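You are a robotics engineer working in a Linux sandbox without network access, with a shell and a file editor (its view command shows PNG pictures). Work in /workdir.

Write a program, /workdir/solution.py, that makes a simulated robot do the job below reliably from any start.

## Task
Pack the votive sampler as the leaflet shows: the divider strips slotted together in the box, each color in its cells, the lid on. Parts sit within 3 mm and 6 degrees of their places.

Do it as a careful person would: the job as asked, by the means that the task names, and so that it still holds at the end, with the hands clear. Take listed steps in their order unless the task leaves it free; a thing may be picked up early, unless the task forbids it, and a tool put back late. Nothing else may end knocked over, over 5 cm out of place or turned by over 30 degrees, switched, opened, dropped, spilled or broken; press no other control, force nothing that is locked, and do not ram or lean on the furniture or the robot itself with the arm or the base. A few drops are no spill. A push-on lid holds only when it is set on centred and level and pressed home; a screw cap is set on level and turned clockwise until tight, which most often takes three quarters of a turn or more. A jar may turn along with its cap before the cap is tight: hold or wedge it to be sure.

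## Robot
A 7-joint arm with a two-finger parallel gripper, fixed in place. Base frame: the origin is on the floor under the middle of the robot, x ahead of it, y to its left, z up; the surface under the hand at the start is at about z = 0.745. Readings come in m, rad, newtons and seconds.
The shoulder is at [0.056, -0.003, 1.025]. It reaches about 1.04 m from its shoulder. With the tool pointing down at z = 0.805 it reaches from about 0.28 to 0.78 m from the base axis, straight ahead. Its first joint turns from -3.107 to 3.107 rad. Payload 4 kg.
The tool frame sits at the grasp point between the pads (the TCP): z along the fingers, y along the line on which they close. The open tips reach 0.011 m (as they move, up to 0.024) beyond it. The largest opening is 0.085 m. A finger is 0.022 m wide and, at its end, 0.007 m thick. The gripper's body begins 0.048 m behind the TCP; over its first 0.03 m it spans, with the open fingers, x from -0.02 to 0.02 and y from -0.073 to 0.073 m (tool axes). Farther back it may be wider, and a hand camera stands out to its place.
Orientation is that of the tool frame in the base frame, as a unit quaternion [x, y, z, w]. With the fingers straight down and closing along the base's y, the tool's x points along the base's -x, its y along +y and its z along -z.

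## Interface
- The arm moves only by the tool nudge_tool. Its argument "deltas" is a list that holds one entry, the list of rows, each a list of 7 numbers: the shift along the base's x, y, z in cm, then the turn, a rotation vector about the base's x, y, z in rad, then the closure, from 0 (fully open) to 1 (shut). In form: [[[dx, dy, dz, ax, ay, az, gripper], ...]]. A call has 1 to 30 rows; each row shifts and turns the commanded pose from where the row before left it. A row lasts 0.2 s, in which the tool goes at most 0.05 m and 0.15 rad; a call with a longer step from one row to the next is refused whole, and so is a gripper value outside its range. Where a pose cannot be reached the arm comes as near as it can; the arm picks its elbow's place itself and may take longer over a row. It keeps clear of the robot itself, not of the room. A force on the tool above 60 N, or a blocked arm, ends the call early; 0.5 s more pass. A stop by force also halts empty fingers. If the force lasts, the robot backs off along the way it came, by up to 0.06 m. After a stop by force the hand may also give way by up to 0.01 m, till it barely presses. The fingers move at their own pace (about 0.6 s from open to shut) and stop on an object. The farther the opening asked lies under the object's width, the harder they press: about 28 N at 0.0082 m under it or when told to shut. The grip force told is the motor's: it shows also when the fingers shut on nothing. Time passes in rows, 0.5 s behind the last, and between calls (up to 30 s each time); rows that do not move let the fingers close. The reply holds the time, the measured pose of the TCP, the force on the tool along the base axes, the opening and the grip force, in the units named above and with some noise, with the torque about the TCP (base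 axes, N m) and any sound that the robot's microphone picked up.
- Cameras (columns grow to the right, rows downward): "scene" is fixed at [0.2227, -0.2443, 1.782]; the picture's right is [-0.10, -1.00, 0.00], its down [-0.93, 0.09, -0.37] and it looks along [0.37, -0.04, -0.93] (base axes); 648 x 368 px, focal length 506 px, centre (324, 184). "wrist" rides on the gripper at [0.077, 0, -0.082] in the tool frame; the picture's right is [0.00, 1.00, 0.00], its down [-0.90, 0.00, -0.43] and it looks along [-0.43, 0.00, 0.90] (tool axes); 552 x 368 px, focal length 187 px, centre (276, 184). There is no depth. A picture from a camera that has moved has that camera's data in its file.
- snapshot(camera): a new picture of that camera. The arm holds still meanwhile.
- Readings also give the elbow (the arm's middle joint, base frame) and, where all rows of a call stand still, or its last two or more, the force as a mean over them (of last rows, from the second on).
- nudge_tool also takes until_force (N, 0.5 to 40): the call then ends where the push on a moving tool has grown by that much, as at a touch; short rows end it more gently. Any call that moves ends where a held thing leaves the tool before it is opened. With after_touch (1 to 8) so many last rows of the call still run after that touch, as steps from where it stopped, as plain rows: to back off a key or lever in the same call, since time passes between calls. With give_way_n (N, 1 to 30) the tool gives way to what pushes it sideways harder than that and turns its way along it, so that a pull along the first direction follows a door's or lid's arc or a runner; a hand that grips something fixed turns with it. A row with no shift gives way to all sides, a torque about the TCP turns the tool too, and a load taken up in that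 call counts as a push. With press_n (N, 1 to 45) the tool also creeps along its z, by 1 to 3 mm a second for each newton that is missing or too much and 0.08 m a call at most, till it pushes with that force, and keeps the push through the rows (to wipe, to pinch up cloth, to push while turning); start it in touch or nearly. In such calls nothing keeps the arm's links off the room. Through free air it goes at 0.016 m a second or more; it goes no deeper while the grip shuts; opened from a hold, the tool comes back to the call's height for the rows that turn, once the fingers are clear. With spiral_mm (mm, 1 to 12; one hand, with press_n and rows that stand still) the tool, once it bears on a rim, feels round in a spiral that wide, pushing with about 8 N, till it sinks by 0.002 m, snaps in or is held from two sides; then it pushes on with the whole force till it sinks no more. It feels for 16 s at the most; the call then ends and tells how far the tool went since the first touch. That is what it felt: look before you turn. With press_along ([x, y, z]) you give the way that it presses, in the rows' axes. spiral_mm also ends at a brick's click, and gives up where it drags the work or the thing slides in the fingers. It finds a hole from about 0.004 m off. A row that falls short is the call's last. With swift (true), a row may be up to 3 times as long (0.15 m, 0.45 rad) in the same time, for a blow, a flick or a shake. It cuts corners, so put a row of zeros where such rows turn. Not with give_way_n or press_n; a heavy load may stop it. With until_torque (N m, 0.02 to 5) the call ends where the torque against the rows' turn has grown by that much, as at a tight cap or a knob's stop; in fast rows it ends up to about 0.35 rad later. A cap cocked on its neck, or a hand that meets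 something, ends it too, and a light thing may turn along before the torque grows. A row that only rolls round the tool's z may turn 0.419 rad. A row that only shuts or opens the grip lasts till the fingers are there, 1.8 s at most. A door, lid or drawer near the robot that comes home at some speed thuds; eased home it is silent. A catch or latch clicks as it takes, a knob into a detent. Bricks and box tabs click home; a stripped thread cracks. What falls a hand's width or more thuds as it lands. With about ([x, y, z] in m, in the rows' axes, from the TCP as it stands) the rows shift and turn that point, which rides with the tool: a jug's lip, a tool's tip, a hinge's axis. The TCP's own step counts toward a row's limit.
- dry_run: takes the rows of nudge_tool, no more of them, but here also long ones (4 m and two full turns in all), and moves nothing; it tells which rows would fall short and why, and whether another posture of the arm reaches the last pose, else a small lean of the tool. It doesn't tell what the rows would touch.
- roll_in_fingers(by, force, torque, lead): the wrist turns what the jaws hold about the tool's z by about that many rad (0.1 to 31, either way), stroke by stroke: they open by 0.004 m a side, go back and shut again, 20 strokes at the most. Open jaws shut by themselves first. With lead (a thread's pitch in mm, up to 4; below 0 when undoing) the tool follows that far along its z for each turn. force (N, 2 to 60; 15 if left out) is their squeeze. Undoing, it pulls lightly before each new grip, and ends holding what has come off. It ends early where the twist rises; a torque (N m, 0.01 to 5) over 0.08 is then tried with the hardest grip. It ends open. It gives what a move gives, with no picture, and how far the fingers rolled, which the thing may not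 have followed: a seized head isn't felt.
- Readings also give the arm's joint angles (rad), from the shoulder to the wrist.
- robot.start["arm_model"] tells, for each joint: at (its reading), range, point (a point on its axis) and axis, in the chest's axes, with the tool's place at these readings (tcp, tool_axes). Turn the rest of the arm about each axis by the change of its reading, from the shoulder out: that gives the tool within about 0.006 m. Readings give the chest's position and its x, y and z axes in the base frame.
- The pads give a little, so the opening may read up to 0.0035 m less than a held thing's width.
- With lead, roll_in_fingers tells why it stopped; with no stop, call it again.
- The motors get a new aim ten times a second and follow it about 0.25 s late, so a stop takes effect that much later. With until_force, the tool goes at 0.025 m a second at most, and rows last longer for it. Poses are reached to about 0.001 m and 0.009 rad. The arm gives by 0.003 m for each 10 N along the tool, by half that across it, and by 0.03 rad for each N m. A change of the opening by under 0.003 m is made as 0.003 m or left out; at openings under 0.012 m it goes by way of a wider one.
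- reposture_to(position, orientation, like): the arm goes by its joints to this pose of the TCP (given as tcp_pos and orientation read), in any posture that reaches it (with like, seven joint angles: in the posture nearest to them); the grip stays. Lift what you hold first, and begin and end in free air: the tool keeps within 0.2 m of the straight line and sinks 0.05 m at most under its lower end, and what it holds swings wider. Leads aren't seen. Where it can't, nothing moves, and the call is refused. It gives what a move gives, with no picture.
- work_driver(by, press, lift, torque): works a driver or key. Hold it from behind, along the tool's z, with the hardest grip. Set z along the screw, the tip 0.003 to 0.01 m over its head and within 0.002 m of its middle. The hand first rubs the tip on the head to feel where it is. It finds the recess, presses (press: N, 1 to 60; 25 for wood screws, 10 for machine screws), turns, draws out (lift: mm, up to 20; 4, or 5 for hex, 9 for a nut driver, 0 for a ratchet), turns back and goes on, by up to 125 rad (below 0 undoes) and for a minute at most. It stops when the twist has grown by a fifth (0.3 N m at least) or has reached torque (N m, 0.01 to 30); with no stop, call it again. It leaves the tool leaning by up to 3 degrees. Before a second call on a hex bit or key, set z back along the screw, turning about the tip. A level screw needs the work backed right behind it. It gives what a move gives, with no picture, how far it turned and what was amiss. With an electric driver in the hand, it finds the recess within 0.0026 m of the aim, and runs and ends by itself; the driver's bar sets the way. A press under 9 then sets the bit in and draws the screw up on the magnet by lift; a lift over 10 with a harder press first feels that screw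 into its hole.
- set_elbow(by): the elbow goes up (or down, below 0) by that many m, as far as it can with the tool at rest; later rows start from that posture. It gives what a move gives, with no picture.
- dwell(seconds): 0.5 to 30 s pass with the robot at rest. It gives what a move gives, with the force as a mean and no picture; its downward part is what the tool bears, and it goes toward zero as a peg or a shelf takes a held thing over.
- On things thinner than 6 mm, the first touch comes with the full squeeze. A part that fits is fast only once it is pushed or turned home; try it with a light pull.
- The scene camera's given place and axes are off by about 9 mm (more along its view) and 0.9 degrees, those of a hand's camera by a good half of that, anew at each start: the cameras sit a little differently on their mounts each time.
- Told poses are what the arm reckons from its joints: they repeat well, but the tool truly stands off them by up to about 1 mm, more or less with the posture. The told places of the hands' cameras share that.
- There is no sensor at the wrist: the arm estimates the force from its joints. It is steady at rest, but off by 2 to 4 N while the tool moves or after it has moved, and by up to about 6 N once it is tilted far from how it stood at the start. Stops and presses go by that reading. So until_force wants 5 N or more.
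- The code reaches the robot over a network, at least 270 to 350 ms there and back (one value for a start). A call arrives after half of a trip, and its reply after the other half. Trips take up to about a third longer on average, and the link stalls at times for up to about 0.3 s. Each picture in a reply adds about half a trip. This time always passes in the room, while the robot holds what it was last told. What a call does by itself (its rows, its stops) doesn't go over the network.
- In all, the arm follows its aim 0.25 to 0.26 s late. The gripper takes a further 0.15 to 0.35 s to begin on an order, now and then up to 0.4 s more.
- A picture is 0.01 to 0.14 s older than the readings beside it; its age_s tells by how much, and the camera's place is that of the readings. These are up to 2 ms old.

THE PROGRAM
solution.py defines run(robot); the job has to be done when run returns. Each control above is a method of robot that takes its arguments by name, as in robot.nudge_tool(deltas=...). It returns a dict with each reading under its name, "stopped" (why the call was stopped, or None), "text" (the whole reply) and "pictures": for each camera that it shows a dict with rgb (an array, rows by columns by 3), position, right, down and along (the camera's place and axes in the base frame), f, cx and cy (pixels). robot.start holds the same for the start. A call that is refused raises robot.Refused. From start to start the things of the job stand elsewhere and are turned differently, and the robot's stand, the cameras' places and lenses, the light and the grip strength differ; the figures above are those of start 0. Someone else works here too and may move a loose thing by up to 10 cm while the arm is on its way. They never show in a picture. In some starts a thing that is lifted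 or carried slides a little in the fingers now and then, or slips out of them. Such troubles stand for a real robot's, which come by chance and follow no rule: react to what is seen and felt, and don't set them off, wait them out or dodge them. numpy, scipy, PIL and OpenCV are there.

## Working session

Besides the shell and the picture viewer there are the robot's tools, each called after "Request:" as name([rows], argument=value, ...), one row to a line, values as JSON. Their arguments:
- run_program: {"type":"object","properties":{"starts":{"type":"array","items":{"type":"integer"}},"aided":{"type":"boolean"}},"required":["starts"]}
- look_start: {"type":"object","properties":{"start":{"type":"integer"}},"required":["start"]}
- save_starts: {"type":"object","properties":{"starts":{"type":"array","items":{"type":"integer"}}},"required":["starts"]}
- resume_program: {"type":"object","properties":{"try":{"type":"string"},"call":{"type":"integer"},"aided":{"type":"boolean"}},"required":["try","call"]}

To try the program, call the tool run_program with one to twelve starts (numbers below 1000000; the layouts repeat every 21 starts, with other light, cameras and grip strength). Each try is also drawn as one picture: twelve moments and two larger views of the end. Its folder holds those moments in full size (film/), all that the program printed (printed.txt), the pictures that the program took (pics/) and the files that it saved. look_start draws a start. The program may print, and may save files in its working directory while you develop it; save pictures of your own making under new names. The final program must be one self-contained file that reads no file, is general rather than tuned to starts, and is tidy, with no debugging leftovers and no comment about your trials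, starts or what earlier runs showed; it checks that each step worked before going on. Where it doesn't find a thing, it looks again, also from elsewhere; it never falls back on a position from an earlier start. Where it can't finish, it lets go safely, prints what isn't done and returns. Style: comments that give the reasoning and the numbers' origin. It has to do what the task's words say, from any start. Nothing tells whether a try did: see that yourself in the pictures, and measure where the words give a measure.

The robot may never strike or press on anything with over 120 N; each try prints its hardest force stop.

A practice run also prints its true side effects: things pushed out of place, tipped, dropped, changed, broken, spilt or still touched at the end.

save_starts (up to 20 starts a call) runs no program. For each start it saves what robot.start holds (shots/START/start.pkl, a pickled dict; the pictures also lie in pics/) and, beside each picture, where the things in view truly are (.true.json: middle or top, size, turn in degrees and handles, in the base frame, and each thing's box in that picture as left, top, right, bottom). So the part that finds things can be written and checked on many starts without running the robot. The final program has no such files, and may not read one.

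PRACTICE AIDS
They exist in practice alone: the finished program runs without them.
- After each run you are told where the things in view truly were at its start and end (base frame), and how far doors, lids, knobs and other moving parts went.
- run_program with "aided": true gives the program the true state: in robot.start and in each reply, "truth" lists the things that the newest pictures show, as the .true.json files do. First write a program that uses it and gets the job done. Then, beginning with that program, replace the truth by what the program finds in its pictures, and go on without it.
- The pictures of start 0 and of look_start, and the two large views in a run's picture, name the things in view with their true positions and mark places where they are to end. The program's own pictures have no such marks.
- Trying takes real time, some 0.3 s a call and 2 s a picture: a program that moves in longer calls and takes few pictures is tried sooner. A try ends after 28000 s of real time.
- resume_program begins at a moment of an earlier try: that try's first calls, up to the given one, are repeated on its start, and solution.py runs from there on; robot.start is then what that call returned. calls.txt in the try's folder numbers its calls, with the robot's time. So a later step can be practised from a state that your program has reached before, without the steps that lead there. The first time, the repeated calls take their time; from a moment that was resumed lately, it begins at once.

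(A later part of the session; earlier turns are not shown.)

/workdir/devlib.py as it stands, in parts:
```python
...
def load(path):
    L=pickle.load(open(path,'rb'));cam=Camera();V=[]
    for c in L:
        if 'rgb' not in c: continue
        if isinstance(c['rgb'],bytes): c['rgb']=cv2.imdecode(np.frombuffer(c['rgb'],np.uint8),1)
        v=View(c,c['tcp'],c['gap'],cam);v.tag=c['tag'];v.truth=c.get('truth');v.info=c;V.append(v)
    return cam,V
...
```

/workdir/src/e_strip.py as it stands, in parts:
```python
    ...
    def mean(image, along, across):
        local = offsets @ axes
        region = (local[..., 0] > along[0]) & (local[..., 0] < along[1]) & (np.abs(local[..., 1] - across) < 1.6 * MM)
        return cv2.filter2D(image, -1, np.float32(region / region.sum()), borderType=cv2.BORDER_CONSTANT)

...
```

Request:
run_program(starts=[20,21,22,23,25,26,27,28], aided=true)

```text
start 20: the program ran to its end; ended at 785 s after 450 calls; force stops 0; side effects: none; picture: runs/018_start20/film.png
truly, at the start (base frame, m): brown divider strip middle [0.615, -0.328, 0.768], turned 0.0 degrees; white divider strip middle [0.615, -0.361, 0.768], turned 0.0 degrees; brown divider strip middle [0.615, -0.394, 0.768], turned 0.0 degrees; white divider strip middle [0.615, -0.427, 0.768], turned 0.0 degrees; pink votive middle [0.511, -0.062, 0.779], turned 1.0 degrees; pink votive middle [0.607, -0.06, 0.779], turned -131.0 degrees; pink votive middle [0.555, 0.081, 0.779], turned 91.0 degrees; green votive middle [0.629, 0.099, 0.779], turned -133.0 degrees; green votive middle [0.702, -0.055, 0.779], turned 80.0 degrees; green votive middle [0.816, 0.127, 0.765], turned -94.0 degrees; purple votive middle [0.374, 0.063, 0.77], turned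 141.0 degrees; purple votive middle [0.741, -0.199, 0.779], turned 158.0 degrees; purple votive middle [0.711, 0.005, 0.779], turned 92.0 degrees; window lid middle [0.579, -0.605, 0.794], turned 36.0 degrees; sampler box middle [0.58, -0.21, 0.771], turned -90.0 degrees
truly, at the end (base frame, m): brown divider strip middle [0.605, -0.211, 0.772], turned 90.0 degrees; white divider strip middle [0.58, -0.185, 0.772], turned 0.0 degrees; brown divider strip middle [0.555, -0.21, 0.772], turned 90.0 degrees; white divider strip middle [0.58, -0.236, 0.772], turned -1.0 degrees; pink votive middle [0.531, -0.261, 0.783], turned -36.0 degrees; pink votive middle [0.63, -0.161, 0.783], turned -163.0 degrees; pink votive middle [0.582, -0.211, 0.783], turned 36.0 degrees; green votive middle [0.581, -0.261, 0.783], turned 172.0 degrees; green votive middle [0.631, -0.212, 0.783], turned 10.0 degrees; green votive middle [0.532, -0.16, 0.783], turned -157.0 degrees; purple votive middle [0.531, -0.21, 0.783], turned 86.0 degrees; purple votive middle [0.631, -0.261, 0.783], turned 128.0 degrees; purple votive middle [0.582, -0.161, 0.783], turned 52.0 degrees; window lid middle [0.581, -0.211, 0.798], turned 90.0 degrees; sampler box middle [0.58, -0.21, 0.771], turned -90.0 degrees; sampler packing board middle [0.625, -0.21, 0.754], turned -90.0 degrees
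The sampler is packed.

start 21: the program ran to its end; ended at 781 s after 436 calls; force stops 0; side effects: none; picture: runs/018_start21/film.png
truly, at the start (base frame, m): brown divider strip middle [0.615, -0.378, 0.768], turned 0.0 degrees; white divider strip middle [0.615, -0.411, 0.768], turned 0.0 degrees; brown divider strip middle [0.615, -0.444, 0.768], turned 0.0 degrees; white divider strip middle [0.615, -0.477, 0.768], turned 0.0 degrees; pink votive middle [0.51, -0.077, 0.779], turned -88.0 degrees; pink votive middle [0.682, -0.128, 0.779], turned -72.0 degrees; pink votive middle [0.614, 0.081, 0.779], turned 1.0 degrees; green votive middle [0.535, 0.073, 0.779], turned -88.0 degrees; green votive middle [0.735, -0.289, 0.779], turned 79.0 degrees; green votive middle [0.708, 0.069, 0.779], turned 71.0 degrees; purple votive middle [0.423, -0.211, 0.77], turned 29.0 degrees; purple votive middle [0.583, -0.096, 0.779], turned 1.0 degrees; purple votive middle [0.644, -0.043, 0.779], turned -166.0 degrees; window lid middle [0.555, -0.608, 0.794], turned 69.0 degrees; sampler box middle [0.58, -0.26, 0.771], turned -90.0 degrees; sampler packing board middle [0.625, -0.26, 0.754], turned -90.0 degrees
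truly, at the end (base frame, m): brown divider strip middle [0.604, -0.26, 0.772], turned 90.0 degrees; white divider strip middle [0.579, -0.235, 0.772], turned 0.0 degrees; brown divider strip middle [0.554, -0.26, 0.772], turned 90.0 degrees; white divider strip middle [0.58, -0.285, 0.772], turned 0.0 degrees; pink votive middle [0.53, -0.311, 0.783], turned -124.0 degrees; pink votive middle [0.63, -0.211, 0.783], turned -100.0 degrees; pink votive middle [0.58, -0.261, 0.783], turned -53.0 degrees; green votive middle [0.529, -0.211, 0.783], turned -136.0 degrees; green votive middle [0.631, -0.261, 0.783], turned 56.0 degrees; green votive middle [0.58, -0.311, 0.783], turned 18.0 degrees; purple votive middle [0.53, -0.261, 0.783], turned 19.0 degrees; purple votive middle [0.579, -0.211, 0.783], turned -29.0 degrees; purple votive middle [0.63, -0.311, 0.783], turned 153.0 degrees; window lid middle [0.58, -0.26, 0.798], turned 90.0 degrees; sampler box middle [0.579, -0.26, 0.771], turned -90.0 degrees; sampler packing board middle [0.625, -0.26, 0.754], turned -90.0 degrees
The sampler is packed.

start 22: the program ran to its end; ended at 789 s after 461 calls; force stops 0; side effects: none; picture: runs/018_start22/film.png
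truly, at the start (base frame, m): brown divider strip middle [0.615, -0.228, 0.768], turned 0.0 degrees; white divider strip middle [0.615, -0.261, 0.768], turned 0.0 degrees; brown divider strip middle [0.615, -0.294, 0.768], turned 0.0 degrees; white divider strip middle [0.615, -0.327, 0.768], turned 0.0 degrees; pink votive middle [0.428, 0.227, 0.765], turned -95.0 degrees; pink votive middle [0.723, -0.044, 0.779], turned -109.0 degrees; pink votive middle [0.552, 0.22, 0.779], turned -25.0 degrees; green votive middle [0.438, -0.053, 0.77], turned -100.0 degrees; green votive middle [0.706, -0.133, 0.779], turned -8.0 degrees; green votive middle [0.709, 0.195, 0.779], turned 6.0 degrees; purple votive middle [0.461, 0.07, 0.77], turned -76.0 degrees; purple votive middle [0.573, 0.016, 0.779], turned -104.0 degrees; purple votive middle [0.69, 0.1, 0.779], turned -90.0 degrees; window lid middle [0.61, -0.499, 0.794], turned 127.0 degrees; sampler box middle [0.58, -0.11, 0.771], turned -90.0 degrees; sampler packing board middle [0.625, -0.11, 0.754], turned -90.0 degrees
truly, at the end (base frame, m): brown divider strip middle [0.605, -0.113, 0.772], turned 90.0 degrees; white divider strip middle [0.58, -0.088, 0.772], turned -1.0 degrees; brown divider strip middle [0.555, -0.112, 0.772], turned 89.0 degrees; white divider strip middle [0.579, -0.138, 0.772], turned 0.0 degrees; pink votive middle [0.53, -0.162, 0.783], turned -19.0 degrees; pink votive middle [0.631, -0.062, 0.783], turned -144.0 degrees; pink votive middle [0.58, -0.112, 0.783], turned -93.0 degrees; green votive middle [0.531, -0.062, 0.783], turned -132.0 degrees; green votive middle [0.58, -0.162, 0.783], turned -40.0 degrees; green votive middle [0.63, -0.112, 0.783], turned -55.0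 degrees; purple votive middle [0.531, -0.112, 0.783], turned -130.0 degrees; purple votive middle [0.582, -0.062, 0.783], turned -144.0 degrees; purple votive middle [0.63, -0.163, 0.783], turned -145.0 degrees; window lid middle [0.58, -0.111, 0.798], turned 180.0 degrees; sampler box middle [0.58, -0.112, 0.771], turned -90.0 degrees; sampler packing board middle [0.625, -0.11, 0.754], turned -90.0 degrees
The sampler is packed.

start 23: the program ran to its end; ended at 732 s after 407 calls; force stops 0; side effects: none; picture: runs/018_start23/film.png
truly, at the start (base frame, m): brown divider strip middle [0.665, -0.278, 0.768], turned 0.0 degrees; white divider strip middle [0.665, -0.311, 0.768], turned 0.0 degrees; brown divider strip middle [0.665, -0.344, 0.768], turned 0.0 degrees; white divider strip middle [0.665, -0.377, 0.768], turned 0.0 degrees; pink votive middle [0.447, -0.04, 0.77], turned -55.0 degrees; pink votive middle [0.66, 0.023, 0.779], turned -63.0 degrees; pink votive middle [0.612, 0.097, 0.779], turned -146.0 degrees; green votive middle [0.665, 0.194, 0.779], turned 174.0 degrees; green votive middle [0.74, -0.025, 0.779], turned -90.0 degrees; green votive middle [0.809, 0.169, 0.779], turned -34.0 degrees; purple votive middle [0.6, 0.213, 0.779], turned -2.0 degrees; purple votive middle [0.777, -0.12, 0.779], turned 36.0 degrees; purple votive middle [0.74, 0.05, 0.779], turned -90.0 degrees; window lid middle [0.619, -0.513, 0.794], turned -126.0 degrees; sampler box middle [0.63, -0.16, 0.771], turned -90.0 degrees; sampler packing board middle [0.675, -0.16, 0.754], turned -90.0 degrees
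truly, at the end (base frame, m): brown divider strip middle [0.654, -0.161, 0.772], turned 90.0 degrees; white divider strip middle [0.629, -0.136, 0.772], turned 0.0 degrees; brown divider strip middle [0.604, -0.162, 0.772], turned 90.0 degrees; white divider strip middle [0.629, -0.187, 0.772], turned 0.0 degrees; pink votive middle [0.58, -0.212, 0.783], turned -93.0 degrees; pink votive middle [0.68, -0.113, 0.783], turned -103.0 degrees; pink votive middle [0.629, -0.162, 0.783], turned 160.0 degrees; green votive middle [0.58, -0.112, 0.783], turned 115.0 degrees; green votive middle [0.629, -0.213, 0.783], turned -132.0 degrees; green votive middle [0.68, -0.163, 0.783], turned -97.0 degrees; purple votive middle [0.58, -0.162, 0.783], turned -70.0 degrees; purple votive middle [0.68, -0.213, 0.783], turned -6.0 degrees; purple votive middle [0.629, -0.112, 0.783], turned -135.0 degrees; window lid middle [0.63, -0.162, 0.798], turned -90.0 degrees; sampler box middle [0.629, -0.162, 0.771], turned -90.0 degrees; sampler packing board middle [0.675, -0.16, 0.754], turned -90.0 degrees
The sampler is packed.

start 25: the program ran to its end; ended at 691 s after 390 calls; force stops 0; side effects: none; picture: runs/018_start25/film.png
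truly, at the start (base frame, m): brown divider strip middle [0.615, -0.278, 0.768], turned 0.0 degrees; white divider strip middle [0.615, -0.311, 0.768], turned 0.0 degrees; brown divider strip middle [0.615, -0.344, 0.768], turned 0.0 degrees; white divider strip middle [0.615, -0.377, 0.768], turned 0.0 degrees; pink votive middle [0.385, -0.008, 0.77], turned 171.0 degrees; pink votive middle [0.615, 0.05, 0.779], turned -90.0 degrees; pink votive middle [0.543, 0.067, 0.779], turned -176.0 degrees; green votive middle [0.533, 0.172, 0.779], turned -110.0 degrees; green votive middle [0.696, 0.016, 0.779], turned 36.0 degrees; green votive middle [0.716, 0.127, 0.779], turned -27.0 degrees; purple votive middle [0.537, -0.013, 0.779], turned 129.0 degrees; purple votive middle [0.615, -0.025, 0.779], turned -90.0 degrees; purple votive middle [0.728, -0.141, 0.779], turned 89.0 degrees; window lid middle [0.55, -0.545, 0.793], turned -107.0 degrees; sampler box middle [0.58, -0.16, 0.771], turned -90.0 degrees; sampler packing board middle [0.625, -0.16, 0.754], turned -90.0 degrees
truly, at the end (base frame, m): brown divider strip middle [0.604, -0.16, 0.772], turned 90.0 degrees; white divider strip middle [0.579, -0.135, 0.772], turned 0.0 degrees; brown divider strip middle [0.554, -0.16, 0.772], turned 90.0 degrees; white divider strip middle [0.58, -0.185, 0.772], turned 0.0 degrees; pink votive middle [0.53, -0.21, 0.783], turned 126.0 degrees; pink votive middle [0.629, -0.111, 0.783], turned -136.0 degrees; pink votive middle [0.58, -0.161, 0.783], turned 129.0 degrees; green votive middle [0.528, -0.11, 0.783], turned -171.0 degrees; green votive middle [0.579, -0.211, 0.783], turned -11.0 degrees; green votive middle [0.629, -0.161, 0.783], turned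 -84.0 degrees; purple votive middle [0.529, -0.161, 0.783], turned 88.0 degrees; purple votive middle [0.579, -0.111, 0.783], turned -126.0 degrees; purple votive middle [0.629, -0.21, 0.783], turned 54.0 degrees; window lid middle [0.58, -0.16, 0.798], turned 0.0 degrees; sampler box middle [0.579, -0.16, 0.771], turned -90.0 degrees; sampler packing board middle [0.625, -0.16, 0.754], turned -90.0 degrees
The sampler is packed.

start 26: the program ran to its end; ended at 772 s after 432 calls; force stops 0; side effects: none; picture: runs/018_start26/film.png
truly, at the start (base frame, m): brown divider strip middle [0.615, -0.228, 0.768], turned 0.0 degrees; white divider strip middle [0.615, -0.261, 0.768], turned 0.0 degrees; brown divider strip middle [0.615, -0.294, 0.768], turned 0.0 degrees; white divider strip middle [0.615, -0.327, 0.768], turned 0.0 degrees; pink votive middle [0.607, 0.261, 0.779], turned 83.0 degrees; pink votive middle [0.67, 0.017, 0.779], turned -86.0 degrees; pink votive middle [0.521, 0.188, 0.779], turned -112.0 degrees; green votive middle [0.462, 0.111, 0.773], turned -28.0 degrees; green votive middle [0.604, 0.037, 0.779], turned -8.0 degrees; green votive middle [0.762, 0.235, 0.779], turned -121.0 degrees; purple votive middle [0.548, 0.113, 0.779], turned -98.0 degrees; purple votive middle [0.705, -0.045, 0.779], turned -176.0 degrees; purple votive middle [0.712, 0.098, 0.779], turned 71.0 degrees; window lid middle [0.546, -0.487, 0.794], turned -115.0 degrees
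truly, at the end (base frame, m): brown divider strip middle [0.605, -0.11, 0.772], turned 90.0 degrees; white divider strip middle [0.581, -0.085, 0.772], turned 0.0 degrees; brown divider strip middle [0.555, -0.11, 0.772], turned 90.0 degrees; white divider strip middle [0.58, -0.135, 0.772], turned 0.0 degrees; pink votive middle [0.582, -0.11, 0.783], turned 13.0 degrees; pink votive middle [0.631, -0.06, 0.783], turned -126.0 degrees; pink votive middle [0.531, -0.16, 0.783], turned 180.0 degrees; green votive middle [0.531, -0.059, 0.783], turned -60.0 degrees; green votive middle [0.581, -0.159, 0.783], turned -55.0 degrees; green votive middle [0.631, -0.11, 0.783], turned 177.0 degrees; purple votive middle [0.532, -0.109, 0.783], turned -157.0 degrees; purple votive middle [0.631, -0.161, 0.783], turned 143.0 degrees; purple votive middle [0.58, -0.061, 0.783], turned 6.0 degrees; window lid middle [0.581, -0.11, 0.798], turned -90.0 degrees; sampler box middle [0.58, -0.11, 0.771], turned -90.0 degrees; sampler packing board middle [0.625, -0.11, 0.754], turned -90.0 degrees
fill 189 the votive was moved
The sampler is packed.

start 27: the program ran to its end; ended at 791 s after 471 calls; force stops 0; side effects: none; picture: runs/018_start27/film.png
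truly, at the start (base frame, m): brown divider strip middle [0.615, -0.328, 0.768], turned 0.0 degrees; white divider strip middle [0.615, -0.361, 0.768], turned 0.0 degrees; brown divider strip middle [0.615, -0.394, 0.768], turned 0.0 degrees; white divider strip middle [0.615, -0.427, 0.768], turned 0.0 degrees; pink votive middle [0.427, -0.058, 0.765], turned -89.0 degrees; pink votive middle [0.615, 0.0, 0.779], turned -90.0 degrees; pink votive middle [0.635, 0.155, 0.779], turned -117.0 degrees; green votive middle [0.504, 0.148, 0.779], turned -164.0 degrees; green votive middle [0.708, -0.195, 0.779], turned 130.0 degrees; green votive middle [0.722, 0.109, 0.779], turned -95.0 degrees; purple votive middle [0.546, -0.029, 0.779], turned 75.0 degrees; purple votive middle [0.615, -0.075, 0.779], turned -90.0 degrees; purple votive middle [0.73, -0.057, 0.779], turned -55.0 degrees; window lid middle [0.527, -0.549, 0.794], turned 11.0 degrees; sampler box middle [0.58, -0.21, 0.771], turned -90.0 degrees; sampler packing board middle [0.625, -0.21, 0.754], turned -90.0 degrees
truly, at the end (base frame, m): brown divider strip middle [0.606, -0.21, 0.772], turned 90.0 degrees; white divider strip middle [0.581, -0.185, 0.772], turned 0.0 degrees; brown divider strip middle [0.556, -0.21, 0.772], turned 90.0 degrees; white divider strip middle [0.581, -0.235, 0.772], turned 0.0 degrees; pink votive middle [0.532, -0.261, 0.783], turned 18.0 degrees; pink votive middle [0.581, -0.211, 0.783], turned -135.0 degrees; pink votive middle [0.632, -0.16, 0.783], turned -172.0 degrees; green votive middle [0.531, -0.161, 0.783], turned 138.0 degrees; green votive middle [0.631, -0.21, 0.783], turned 103.0 degrees; green votive middle [0.582, -0.261, 0.783], turned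 -149.0 degrees; purple votive middle [0.532, -0.212, 0.783], turned 35.0 degrees; purple votive middle [0.582, -0.16, 0.783], turned -120.0 degrees; purple votive middle [0.632, -0.26, 0.783], turned -94.0 degrees; window lid middle [0.581, -0.211, 0.798], turned 0.0 degrees; sampler box middle [0.581, -0.21, 0.771], turned -90.0 degrees; sampler packing board middle [0.625, -0.21, 0.754], turned -90.0 degrees
The sampler is packed.

start 28: the program ran to its end; ended at 761 s after 427 calls; force stops 0; side effects: none; picture: runs/018_start28/film.png
truly, at the start (base frame, m): brown divider strip middle [0.615, -0.328, 0.768], turned 0.0 degrees; white divider strip middle [0.615, -0.361, 0.768], turned 0.0 degrees; brown divider strip middle [0.615, -0.394, 0.768], turned 0.0 degrees; white divider strip middle [0.615, -0.427, 0.768], turned 0.0 degrees; pink votive middle [0.54, -0.075, 0.779], turned -90.0 degrees; pink votive middle [0.737, -0.085, 0.779], turned -32.0 degrees; pink votive middle [0.378, -0.072, 0.77], turned -126.0 degrees; green votive middle [0.506, 0.131, 0.779], turned 92.0 degrees; green votive middle [0.711, -0.254, 0.779], turned -23.0 degrees; green votive middle [0.653, 0.162, 0.779], turned -163.0 degrees; purple votive middle [0.422, -0.199, 0.77], turned 4.0 degrees; purple votive middle [0.633, -0.078, 0.779], turned 77.0 degrees; purple votive middle [0.654, 0.004, 0.779], turned -113.0 degrees; window lid middle [0.593, -0.571, 0.794], turned 104.0 degrees; sampler box middle [0.58, -0.21, 0.771], turned -90.0 degrees; sampler packing board middle [0.625, -0.21, 0.754], turned -90.0 degrees
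truly, at the end (base frame, m): brown divider strip middle [0.605, -0.209, 0.772], turned 90.0 degrees; white divider strip middle [0.58, -0.185, 0.772], turned 0.0 degrees; brown divider strip middle [0.555, -0.209, 0.772], turned 90.0 degrees; white divider strip middle [0.58, -0.234, 0.772], turned 0.0 degrees; pink votive middle [0.58, -0.21, 0.783], turned -126.0 degrees; pink votive middle [0.63, -0.16, 0.783], turned -64.0 degrees; pink votive middle [0.531, -0.259, 0.783], turned -160.0 degrees; green votive middle [0.531, -0.16, 0.783], turned 34.0 degrees; green votive middle [0.63, -0.21, 0.783], turned -47.0 degrees; green votive middle [0.582, -0.26, 0.783], turned 138.0 degrees; purple votive middle [0.53, -0.21, 0.783], turned -13.0 degrees; purple votive middle [0.581, -0.161, 0.783], turned 44.0 degrees; purple votive middle [0.63, -0.26, 0.783], turned -160.0 degrees; window lid middle [0.581, -0.21, 0.798], turned 90.0 degrees; sampler box middle [0.58, -0.21, 0.771], turned -90.0 degrees; sampler packing board middle [0.625, -0.21, 0.754], turned -90.0 degrees
fill 295 the votive was moved
The sampler is packed.
```

```bash
cd /workdir && ls runs/018_start28 && cat t17.py | head -40 && tail -c 600 runs/018_start28/calls.txt
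```

```text
calls.txt
dev.log
film
film.png
log.pkl
pics
printed.txt
solution.py
from devlib import *
import re
rows=[]
for run in sys.argv[1:]:
  for d in sorted(glob.glob('runs/'+run+'*')):
    cam,V=loadrun(d+'/log.pkl');txt=open(d+'/dev.log').read()
    for m in re.finditer(r'> carry .*?\((\d),(\d)\)\n(.*?)(< carry = (\w+?)T\[(.*?)\||! carry)',txt,re.S):
        if not m.group(5): continue
        cell=(int(m.group(1)),int(m.group(2)));body=m.group(3)
        fits=re.findall(r'< fit \(v(\d+)\) T\[(.*?)\] (\w+) = \(T\[(.*?)\],(.*?)\)',body)
        P=lambda s:np.array([float(x) for x in s.replace('|',' ').split()])
        vm=[f for f in fits if f[2]=='marks'];bm=[f for f in fits if f[2]=='box_marks']
        v=V[int(vm[-1][0])]
        b=tr(v,'sampler box')[0];B=pose(b['centre'],turn('z',wrap(b['yaw'],90)))
        place=apply(B,[(1-cell[0])*PITCH,(1-cell[1])*PITCH,0])
        t=min(tr(v,'votive'),key=lambda t:np.linalg.norm(np.array(t['centre'])-place))
        R=turn('z',hand_angles(v.tcp)[0])[:2,:2]
        true=(np.array(t['centre'])-place)[:2]@R*1e3
        bb=P(bm[-1][3]);Bm=pose(bb[:3]*1e-3,turn('z',bb[3]))
        meas=(P(vm[-1][3])[:2]-apply(Bm,[(1-cell[0])*PITCH,(1-cell[1])*PITCH,0])[:2]*1e3)@R
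        boxerr=(bb[:2]-B[:2,3]*1e3)@R; b0=(P(bm[0][3])[:2]-B[:2,3]*1e3)@R
        ih=P(vm[1][3])-P(vm[1][1])
        rows.append([*true,*meas,*b0,*boxerr,*(ih[:2]@R),ih[2],hand_angles(v.tcp)[0]])
    r=np.array(rows[-9:]);print(d,np.round(r.mean(0),1),'sd',np.round(r.std(0),1))
r=np.array(rows);print('true xy, meas xy, box before, box after, inhand xyz, heading');print(r.mean(0).round(2),r.std(0).round(2),'max true',np.hypot(r[:,0],r[:,1]).max())
print('big inhand',r[np.abs(r[:,8:11]).max(1)>2.5][:,8:11])
udge_tool
402 715.2 s nudge_tool
403 716.5 s nudge_tool
404 720.0 s nudge_tool
405 723.7 s nudge_tool
406 725.0 s nudge_tool
407 726.1 s nudge_tool
408 727.1 s nudge_tool
409 728.2 s nudge_tool
410 728.7 s snapshot
411 730.4 s nudge_tool
412 730.8 s snapshot
413 732.2 s nudge_tool
414 735.0 s nudge_tool
415 736.3 s nudge_tool
416 738.4 s nudge_tool
417 740.1 s nudge_tool
418 742.3 s nudge_tool
419 746.9 s nudge_tool
420 748.0 s nudge_tool
421 748.4 s snapshot
422 749.9 s nudge_tool
423 755.7 s nudge_tool
424 756.9 s nudge_tool
425 757.9 s nudge_tool
426 758.4 s snapshot
427 761.0 s nudge_tool
```

```bash
cd /workdir && cat > judge.py <<'E'
# judge.py RUNGLOB: true errors at the last picture, box-relative, from an aided log
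import pickle,glob,sys,numpy as np
LEAF=(("pink","green","purple"),("purple","pink","green"),("green","purple","pink"))
allv=[]
for d in sorted(glob.glob('runs/'+sys.argv[1]+'_*')):
    try:L=pickle.load(open(d+'/log.pkl','rb'))
    except Exception:continue
    T=L[-1]['truth']
    if not T:continue
    b=[t for c in L[::-1] for t in c['truth'] if t['name']=='sampler box']
    if not b:print(d,'no box');continue
    b=b[0];a=np.radians((b['yaw']+45)%90-45);R=np.array([[np.cos(a),-np.sin(a)],[np.sin(a),np.cos(a)]])
    loc=lambda t:(np.array(t['centre'][:2])-b['centre'][:2])@R*1e3
    ev=[];es=[];el=None
    for t in T:
        p=loc(t)
        if 'votive' in t['name']:
            r,c=np.clip(np.round(1-p/50),0,2).astype(int);e=p-(1-np.array([r,c]))*50
            ev.append(np.r_[e,(t['centre'][2]-.783)*1e3+(LEAF[r][c] not in t['name'])*99]);allv.append(e)
        if 'strip' in t['name']:
            k=0 if 'brown' in t['name'] else 1;p[k]=abs(p[k])-25;es.append(np.linalg.norm([*p,(t['centre'][2]-.772)*1e3]))
        if 'lid' in t['name']:el=np.linalg.norm([*p,(t['centre'][2]-.798)*1e3])
    ev=np.array(ev)
    print(d[5:],'votives %d max %.1f mean %s'%(len(ev),np.linalg.norm(ev,axis=1).max(),ev.mean(0).round(1)[:2]),'strips %d %.1f'%(len(es),max(es,default=-1)),'lid %.1f'%(el or 0))
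A=np.array(allv);print(A.mean(0),A.std(0))
E
python judge.py '01[78]'; python t17.py 018 | tail -12
```

```text
017_start14 votives 9 max 1.4 mean [ 0.2 -0.6] strips 4 1.0 lid 1.0
017_start16 votives 9 max 2.2 mean [0.7 0. ] strips 4 1.4 lid 1.0
017_start17 votives 9 max 2.2 mean [ 0.8 -0.8] strips 4 0.0 lid 0.0
017_start20 votives 9 max 351.5 mean [ 25.1 165.4] strips 4 195.2 lid 395.0
017_start3 votives 9 max 1.4 mean [-0.  -0.3] strips 4 1.4 lid 0.0
017_start9 votives 9 max 1.4 mean [ 0.8 -0.1] strips 4 0.0 lid 0.0
018_start20 votives 9 max 2.2 mean [ 1.2 -0.9] strips 4 1.0 lid 1.4
018_start21 votives 9 max 2.2 mean [ 0.9 -1. ] strips 4 1.0 lid 1.0
018_start22 votives 9 max 2.0 mean [ 0.6 -0.1] strips 4 1.4 lid 1.0
018_start23 votives 9 max 1.4 mean [ 0.7 -0.4] strips 4 1.0 lid 1.0
018_start25 votives 9 max 1.4 mean [ 0.1 -0.7] strips 4 1.0 lid 1.0
018_start26 votives 9 max 2.2 mean [1.1 0.1] strips 4 1.0 lid 1.0
018_start27 votives 9 max 2.2 mean [ 0.7 -0.7] strips 4 0.0 lid 1.0
018_start28 votives 9 max 2.0 mean [ 0.6 -0. ] strips 4 1.0 lid 1.0
[ 2.38095238 11.42857143] [25.80477904 48.70080808]Traceback (most recent call last):
  File "/workdir/t17.py", line 19, in <module>
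    bb=P(bm[-1][3]);Bm=pose(bb[:3]*1e-3,turn('z',bb[3]))
         ~~^^^^
IndexError: list index out of range
```

```bash
cd /workdir && wc -l src/* && cat build.sh && cat src/a_geom.py src/b_arm.py
```

```text
  222 src/a_geom.py
   73 src/b_arm.py
  207 src/c_view.py
   69 src/d_box.py
   87 src/e_strip.py
  114 src/f_votive.py
   41 src/g_lid.py
   62 src/h_site.py
   70 src/i_scene.py
  153 src/j_plan.py
  471 src/k_job.py
 1569 total
#!/bin/bash
cd /workdir
if [ "$1" = final ]; then cat src/*.py > solution.py; else cat src/*.py $2 dev_tail.py > solution.py; fi
python -m py_compile solution.py && wc -l solution.py
"""Pack the votive sampler: four divider strips, nine votives, the lid.

Everything is located with the wrist camera, whose seat on the gripper is
calibrated on the box at the outset. Lengths are in metres and angles in
degrees unless a name says otherwise; a pose is a 4 x 4 matrix.
"""
from contextlib import suppress
from functools import lru_cache, partial
from itertools import product

import cv2
import numpy as np
from scipy.spatial.transform import Rotation

MM = 1e-3
UP = np.array([0.0, 0.0, 1.0])

# The leaflet, for a box whose label faces the robot: the brown strips run
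# parallel to the label, the white ones across; then the votives go in row by
# row from the back, each row listed from left to right.
LEAFLET = (("pink", "green", "purple"),
           ("purple", "pink", "green"),
           ("green", "purple", "pink"))

# Sizes of the kit, measured in rectified close-ups. The box's frame lies in the
# middle of its rim, with x away from the robot and z up.
RIM_Z = 0.788                 # only a first guess: the calibration measures it
FLOOR, BOARD, TABLE = -30 * MM, -34 * MM, -43 * MM    # heights under the rim
BOX_IN, BOX_TOP, BOX_OUT = 73.5 * MM, 75 * MM, 76.5 * MM   # half widths: inside, flat of the rim, outside
RIM_BEVEL = 3.5 * MM          # depth of the chamfer round the outside of the rim
PITCH = 50 * MM               # from cell to cell, and from divider to divider
STRIP_HALF, STRIP_THICK, STRIP_HIGH = 73 * MM, 3 * MM, 28 * MM
R_FOOT, R_TOP, VOTIVE_HIGH, WICK = 19.9 * MM, 21 * MM, 47.3 * MM, 8 * MM
LID_HALF, WINDOW_HALF, RIBBON_HALF = 80.5 * MM, 68.5 * MM, 7.2 * MM
LID_HIGH, KNOB_HIGH, KNOB_R = 60 * MM, 20 * MM, 11 * MM

# The arm, from its joint model.
SHOULDER = np.array([0.06, 0.0, 1.025])
UPPER_ARM, FOREARM, WRIST_TO_TCP = 0.421, 0.314, 0.3095
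FULL_GAP = 85 * MM
CAMERA_SEAT = np.array([0.077, 0.0, -0.082])
FINGERS_DOWN = np.diag([1.0, -1.0, -1.0])


class Retry(Exception):
    """A step did not work: the job looks again and repeats it."""


# ---------------------------------------------------------------- geometry

def unit(v):
    return v / np.linalg.norm(v, axis=-1, keepdims=True)


def wrap(angle, period=360.0):
    return (angle + period / 2) % period - period / 2


def pose(p=(0, 0, 0), R=None):
    T = np.eye(4)
    T[:3, 3] = p
    if R is not None:
        T[:3, :3] = R
    return T


def turn(axis, angle):
    return Rotation.from_euler(axis, angle, degrees=True).as_matrix()


def twist(v):
    """The pose made of a shift v[:3] and a rotation vector v[3:] (rad)."""
    return pose(v[:3], Rotation.from_rotvec(v[3:6]).as_matrix())


def inv(T):
    return pose(-T[:3, :3].T @ T[:3, 3], T[:3, :3].T)


def apply(T, points):
    return np.asarray(points, float) @ T[:3, :3].T + T[:3, 3]


def shifted(T, d):
    return pose(T[:3, 3] + d, T[:3, :3])


def at_height(T, z):
    return shifted(T, (z - T[2, 3]) * UP)


def misfit(A, B):
    """Distance and angle between two poses."""
    angle = Rotation.from_matrix(A[:3, :3].T @ B[:3, :3]).magnitude()
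    return np.linalg.norm(A[:3, 3] - B[:3, 3]), np.degrees(angle)


def blend(A, B, share):
    """The pose that lies `share` of the way from A to B."""
    step = inv(A) @ B
    return A @ twist(share * np.r_[step[:3, 3], Rotation.from_matrix(step[:3, :3]).as_rotvec()])


def bearing(v):
    return np.degrees(np.arctan2(v[1], v[0]))


def outward(point):
    """The heading that leads away from the robot at a point."""
    return bearing(point - SHOULDER)


def lean(axis):
    """Angle of a direction from the vertical."""
    return np.degrees(np.arccos(np.clip(axis[2], -1, 1)))


def hand(heading, tilt=0.0, roll=0.0):
    """Tool axes with the camera's side toward `heading`; `tilt` swings the
    fingertips from straight down toward that side, about the closing line."""
    return turn("ZYX", [heading, -tilt, roll]) @ FINGERS_DOWN


def hand_angles(T):
    """The inverse of hand(). The last joint's stop lies where the camera faces
    the robot, so the heading is counted from the direction away from it."""
    R = T[:3, :3] @ FINGERS_DOWN
    away = outward(T[:3, 3])
    return np.array([away + wrap(bearing(R[:, 0]) - away), 90 - lean(R[:, 0]), bearing(R[2, :0:-1])])


def wrist(T):
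    """The middle of the wrist, from the shoulder."""
    return T[:3, 3] - WRIST_TO_TCP * T[:3, 2] - SHOULDER


def between(A, B, count):
    """Poses from A (left out) to B. The wrist goes round the robot on an arc, which keeps it in reach,
    the TCP rises evenly, and the hand turns the way that the last joint allows."""
    ends = [[np.hypot(*wrist(T)[:2]), bearing(wrist(T)), T[2, 3], *hand_angles(T)] for T in (A, B)]
    poses = []
    for radius, direction, z, *angles in np.linspace(*ends, count + 1)[1:]:
        R = hand(*angles)
        poses.append(at_height(pose(SHOULDER + radius * turn("z", direction)[:, 0] + WRIST_TO_TCP * R[:, 2], R), z))
    return poses


def spaced(A, B, length, angle):
    """The way from A to B in steps no longer than `length` and `angle`."""
    rough = np.array([A, *between(A, B, 8)])[:, :3, 3]
    longest = np.linalg.norm(np.diff(rough, axis=0), axis=1).max()
    return between(A, B, int(max(8 * longest / length, np.abs(hand_angles(B) - hand_angles(A)).sum() / angle)) + 1)


def wrist_bend(T):
    """With the elbow up: how far the hand is bent down from the forearm's line, and how far to the side."""
    arm = wrist(T)
    d = np.linalg.norm(arm)
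    along = min((UPPER_ARM ** 2 - FOREARM ** 2 + d * d) / (2 * d), UPPER_ARM)
    elbow = along * arm / d + np.sqrt(UPPER_ARM ** 2 - along ** 2) * unit(UP - arm[2] * arm / d ** 2)
    forearm, left = unit(arm - elbow), unit(np.cross(UP, arm))
    down, ahead, side = np.array([np.cross(left, forearm), forearm, left]) @ T[:3, 2]
    return np.degrees([np.arctan2(down, ahead), np.arcsin(abs(side))])


def reachable(T, slack=0.0):
    """Whether the arm takes this pose, elbow up, well inside its joint ranges.
    A `slack` of 1 gives 12 mm and 5 degrees more, for poses that are only passed through."""
    arm, give = wrist(T), 12 * MM * slack
    # Folded, the arm spans 0.25 m; stretched, 0.735 m.
    if not 0.31 - give < np.linalg.norm(arm) < 0.715 + give or np.hypot(*arm[:2]) < 0.26 - give:
        return False
    # A hand that points sideways makes the elbow swing far out, the sooner the straighter the wrist is.
    bend, side = wrist_bend(T)
    return (bend < 105 + 5 * slack and side < 8 + 5 * slack + np.clip(bend, 2, 22)
            and abs(hand_angles(T)[0] - outward(T[:3, 3])) < 140)


def eased(T):
    """The pose with the hand tilted toward upright until it can be turned freely: wrist bent down, and little to the side."""
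    heading, tilt, roll = hand_angles(T)
    for share in np.linspace(1, 0, 11):
        P = pose(T[:3, 3], hand(heading, share * tilt, share * roll))
        bend, side = wrist_bend(P)
        if bend > 20 and side < 15 and reachable(P, 1):
            return P
    return T


def tip_reach(gap):
    """How far the fingertips stand beyond the TCP; they swing on 57 mm links."""
    return 24 * MM - 57 * MM * (1 - np.sqrt(1 - ((gap / 2 - 5 * MM) / (57 * MM)) ** 2))


def gripper_parts(gap):
    """Fingers and linkages as prisms in the tool frame: (half width in x, outline in y, z)."""
    a, tip = gap / 2, tip_reach(gap)
    knuckle = tip - 37.5 * MM
    finger = [(a, tip), (a + 7 * MM, tip), (a + 14 * MM, knuckle), (a, knuckle)]
    linkage = [(a + MM, knuckle), (a + 15 * MM, knuckle), (a + 31 * MM, tip - 55 * MM),
               (62 * MM + a / 4, -78 * MM), (5 * MM, -78 * MM)]
    return [(width, np.array(outline) * [side, 1])
            for side in (1, -1) for width, outline in ((11 * MM, finger), (18 * MM, linkage))]


@lru_cache
def hand_shape(gap):
    """The hand as balls (x, y, z, radius) in the tool frame; on the fingers they shrink to points."""
    balls = [(0, 0, -0.085, 0.038)] + [(0, 0, z, 0.048) for z in np.arange(-0.12, -0.33, -0.03)]
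    balls += [(0.085, y, -0.097, 0.024) for y in (-0.03, 0, 0.03)] + [(0.05, 0, -0.11, 0.03)]      # the camera
    for width, outline in gripper_parts(gap):
        for a, b in zip(outline, np.roll(outline, -1, 0)):
            edge = np.linspace(a, b, int(np.linalg.norm(b - a) / (7 * MM)) + 1, endpoint=False)
            balls += [(x, y, z, 0) for x in np.linspace(-width, width, 5) for y, z in edge]
    return np.array(balls)


def camera_at(eye, heading, tilt):
    """The tool pose that puts the wrist camera at `eye`."""
    R = hand(heading, tilt)
    return pose(eye - R @ CAMERA_SEAT, R)


# --------------------------------------------------------------------- arm

class Arm:
    """Absolute moves on top of the robot's relative rows."""

    def __init__(self, robot):
        self.robot = robot
        self.camera = Camera()
        self.closure = 0.0
        self.read(robot.start)
        self.aim = self.tcp         # where the robot is believed to be commanded

    def read(self, reply):
        self.reply = reply
        self.tcp = pose(reply["tcp_pos"], Rotation.from_quat(reply["orientation"]).as_matrix())
        self.gap = reply["finger_gap"]

    def move(self, goal, speed=0.2, touch=None):
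        """Go to a pose; with `touch` (N), stop at such a push. Tells whether it was reached."""
        # A row lasts 0.2 s and may turn by 8.6 degrees.
        path = [self.aim] + spaced(self.aim, goal, 0.2 * speed, 8)
        rows = [[*map(float, (B - A)[:3, 3] * 100), *map(float, Rotation.from_matrix(B[:3, :3] @ A[:3, :3].T).as_rotvec()),
                 self.closure] for A, B in zip(path, path[1:])]
        options = {"until_force": touch} if touch else {}
        for k in range(0, len(rows), 30):
            self.read(self.robot.nudge_tool(deltas=[rows[k:k + 30]], **options))
            if self.reply["stopped"]:
                self.aim = self.tcp
                return False
        off, turned = misfit(self.tcp, goal)
        # Friction leaves up to a millimetre; more means that the command has ended elsewhere.
        self.aim = self.tcp if off > 1.5 * MM or turned > 1 else blend(goal, self.tcp, 0.2)
        return off < 5 * MM and turned < 2.5

    def settle(self, goal):
        """Go to a pose in free air, and once more if it was missed by more than friction explains."""
        for _ in range(2):
            arrived = self.move(goal, speed=0.1)
            if misfit(self.tcp, goal)[0] < 0.7 * MM:
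                break
            self.aim = blend(self.aim, self.tcp, 0.5)
        return arrived

    def grip(self, gap):
        """Drive the fingers to an opening (0 shuts them hard); tells where they stopped."""
        self.closure = float(np.clip(1 - gap / FULL_GAP, 0, 1))
        self.read(self.robot.nudge_tool(deltas=[[[0, 0, 0, 0, 0, 0, self.closure]] * 2]))
        return self.gap

    def raise_elbow(self):
        """Over many moves the elbow drifts to the side, toward the walls: bring it back over the arm's line."""
        left = unit(np.cross(UP, wrist(self.tcp)))
        if abs((self.reply["elbow"] - SHOULDER) @ left) > 0.08 and wrist_bend(self.tcp)[0] > 15:
            self.read(self.robot.set_elbow(by=0.3))
            self.aim = self.tcp

    def untwist(self, spot):
        """Near its straight position the wrist may turn over, and its joints then run into
        their stops. If so, take the plain posture again, in free air at `spot`."""
        if abs(self.reply["joint angles"][4]) > np.radians(100):
            self.move(at_height(self.aim, spot[2]))
            self.move(eased(self.aim))
            self.move(pose(spot, hand(outward(spot), 10)))
            # With the wrist nearly straight, turning it back hardly swings the tool.
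            self.read(self.robot.reposture_to(position=spot.tolist(),
                                              orientation=Rotation.from_matrix(hand(outward(spot), 35)).as_quat().tolist(),
                                              like=[float(np.radians(outward(spot))), 0.1, 0, 2.1, 0, 0.3, 0]))
            self.aim = self.tcp

    def look(self):
        return View(self.robot.snapshot(camera="wrist")["pictures"]["wrist"], self.tcp, self.gap, self.camera)
```

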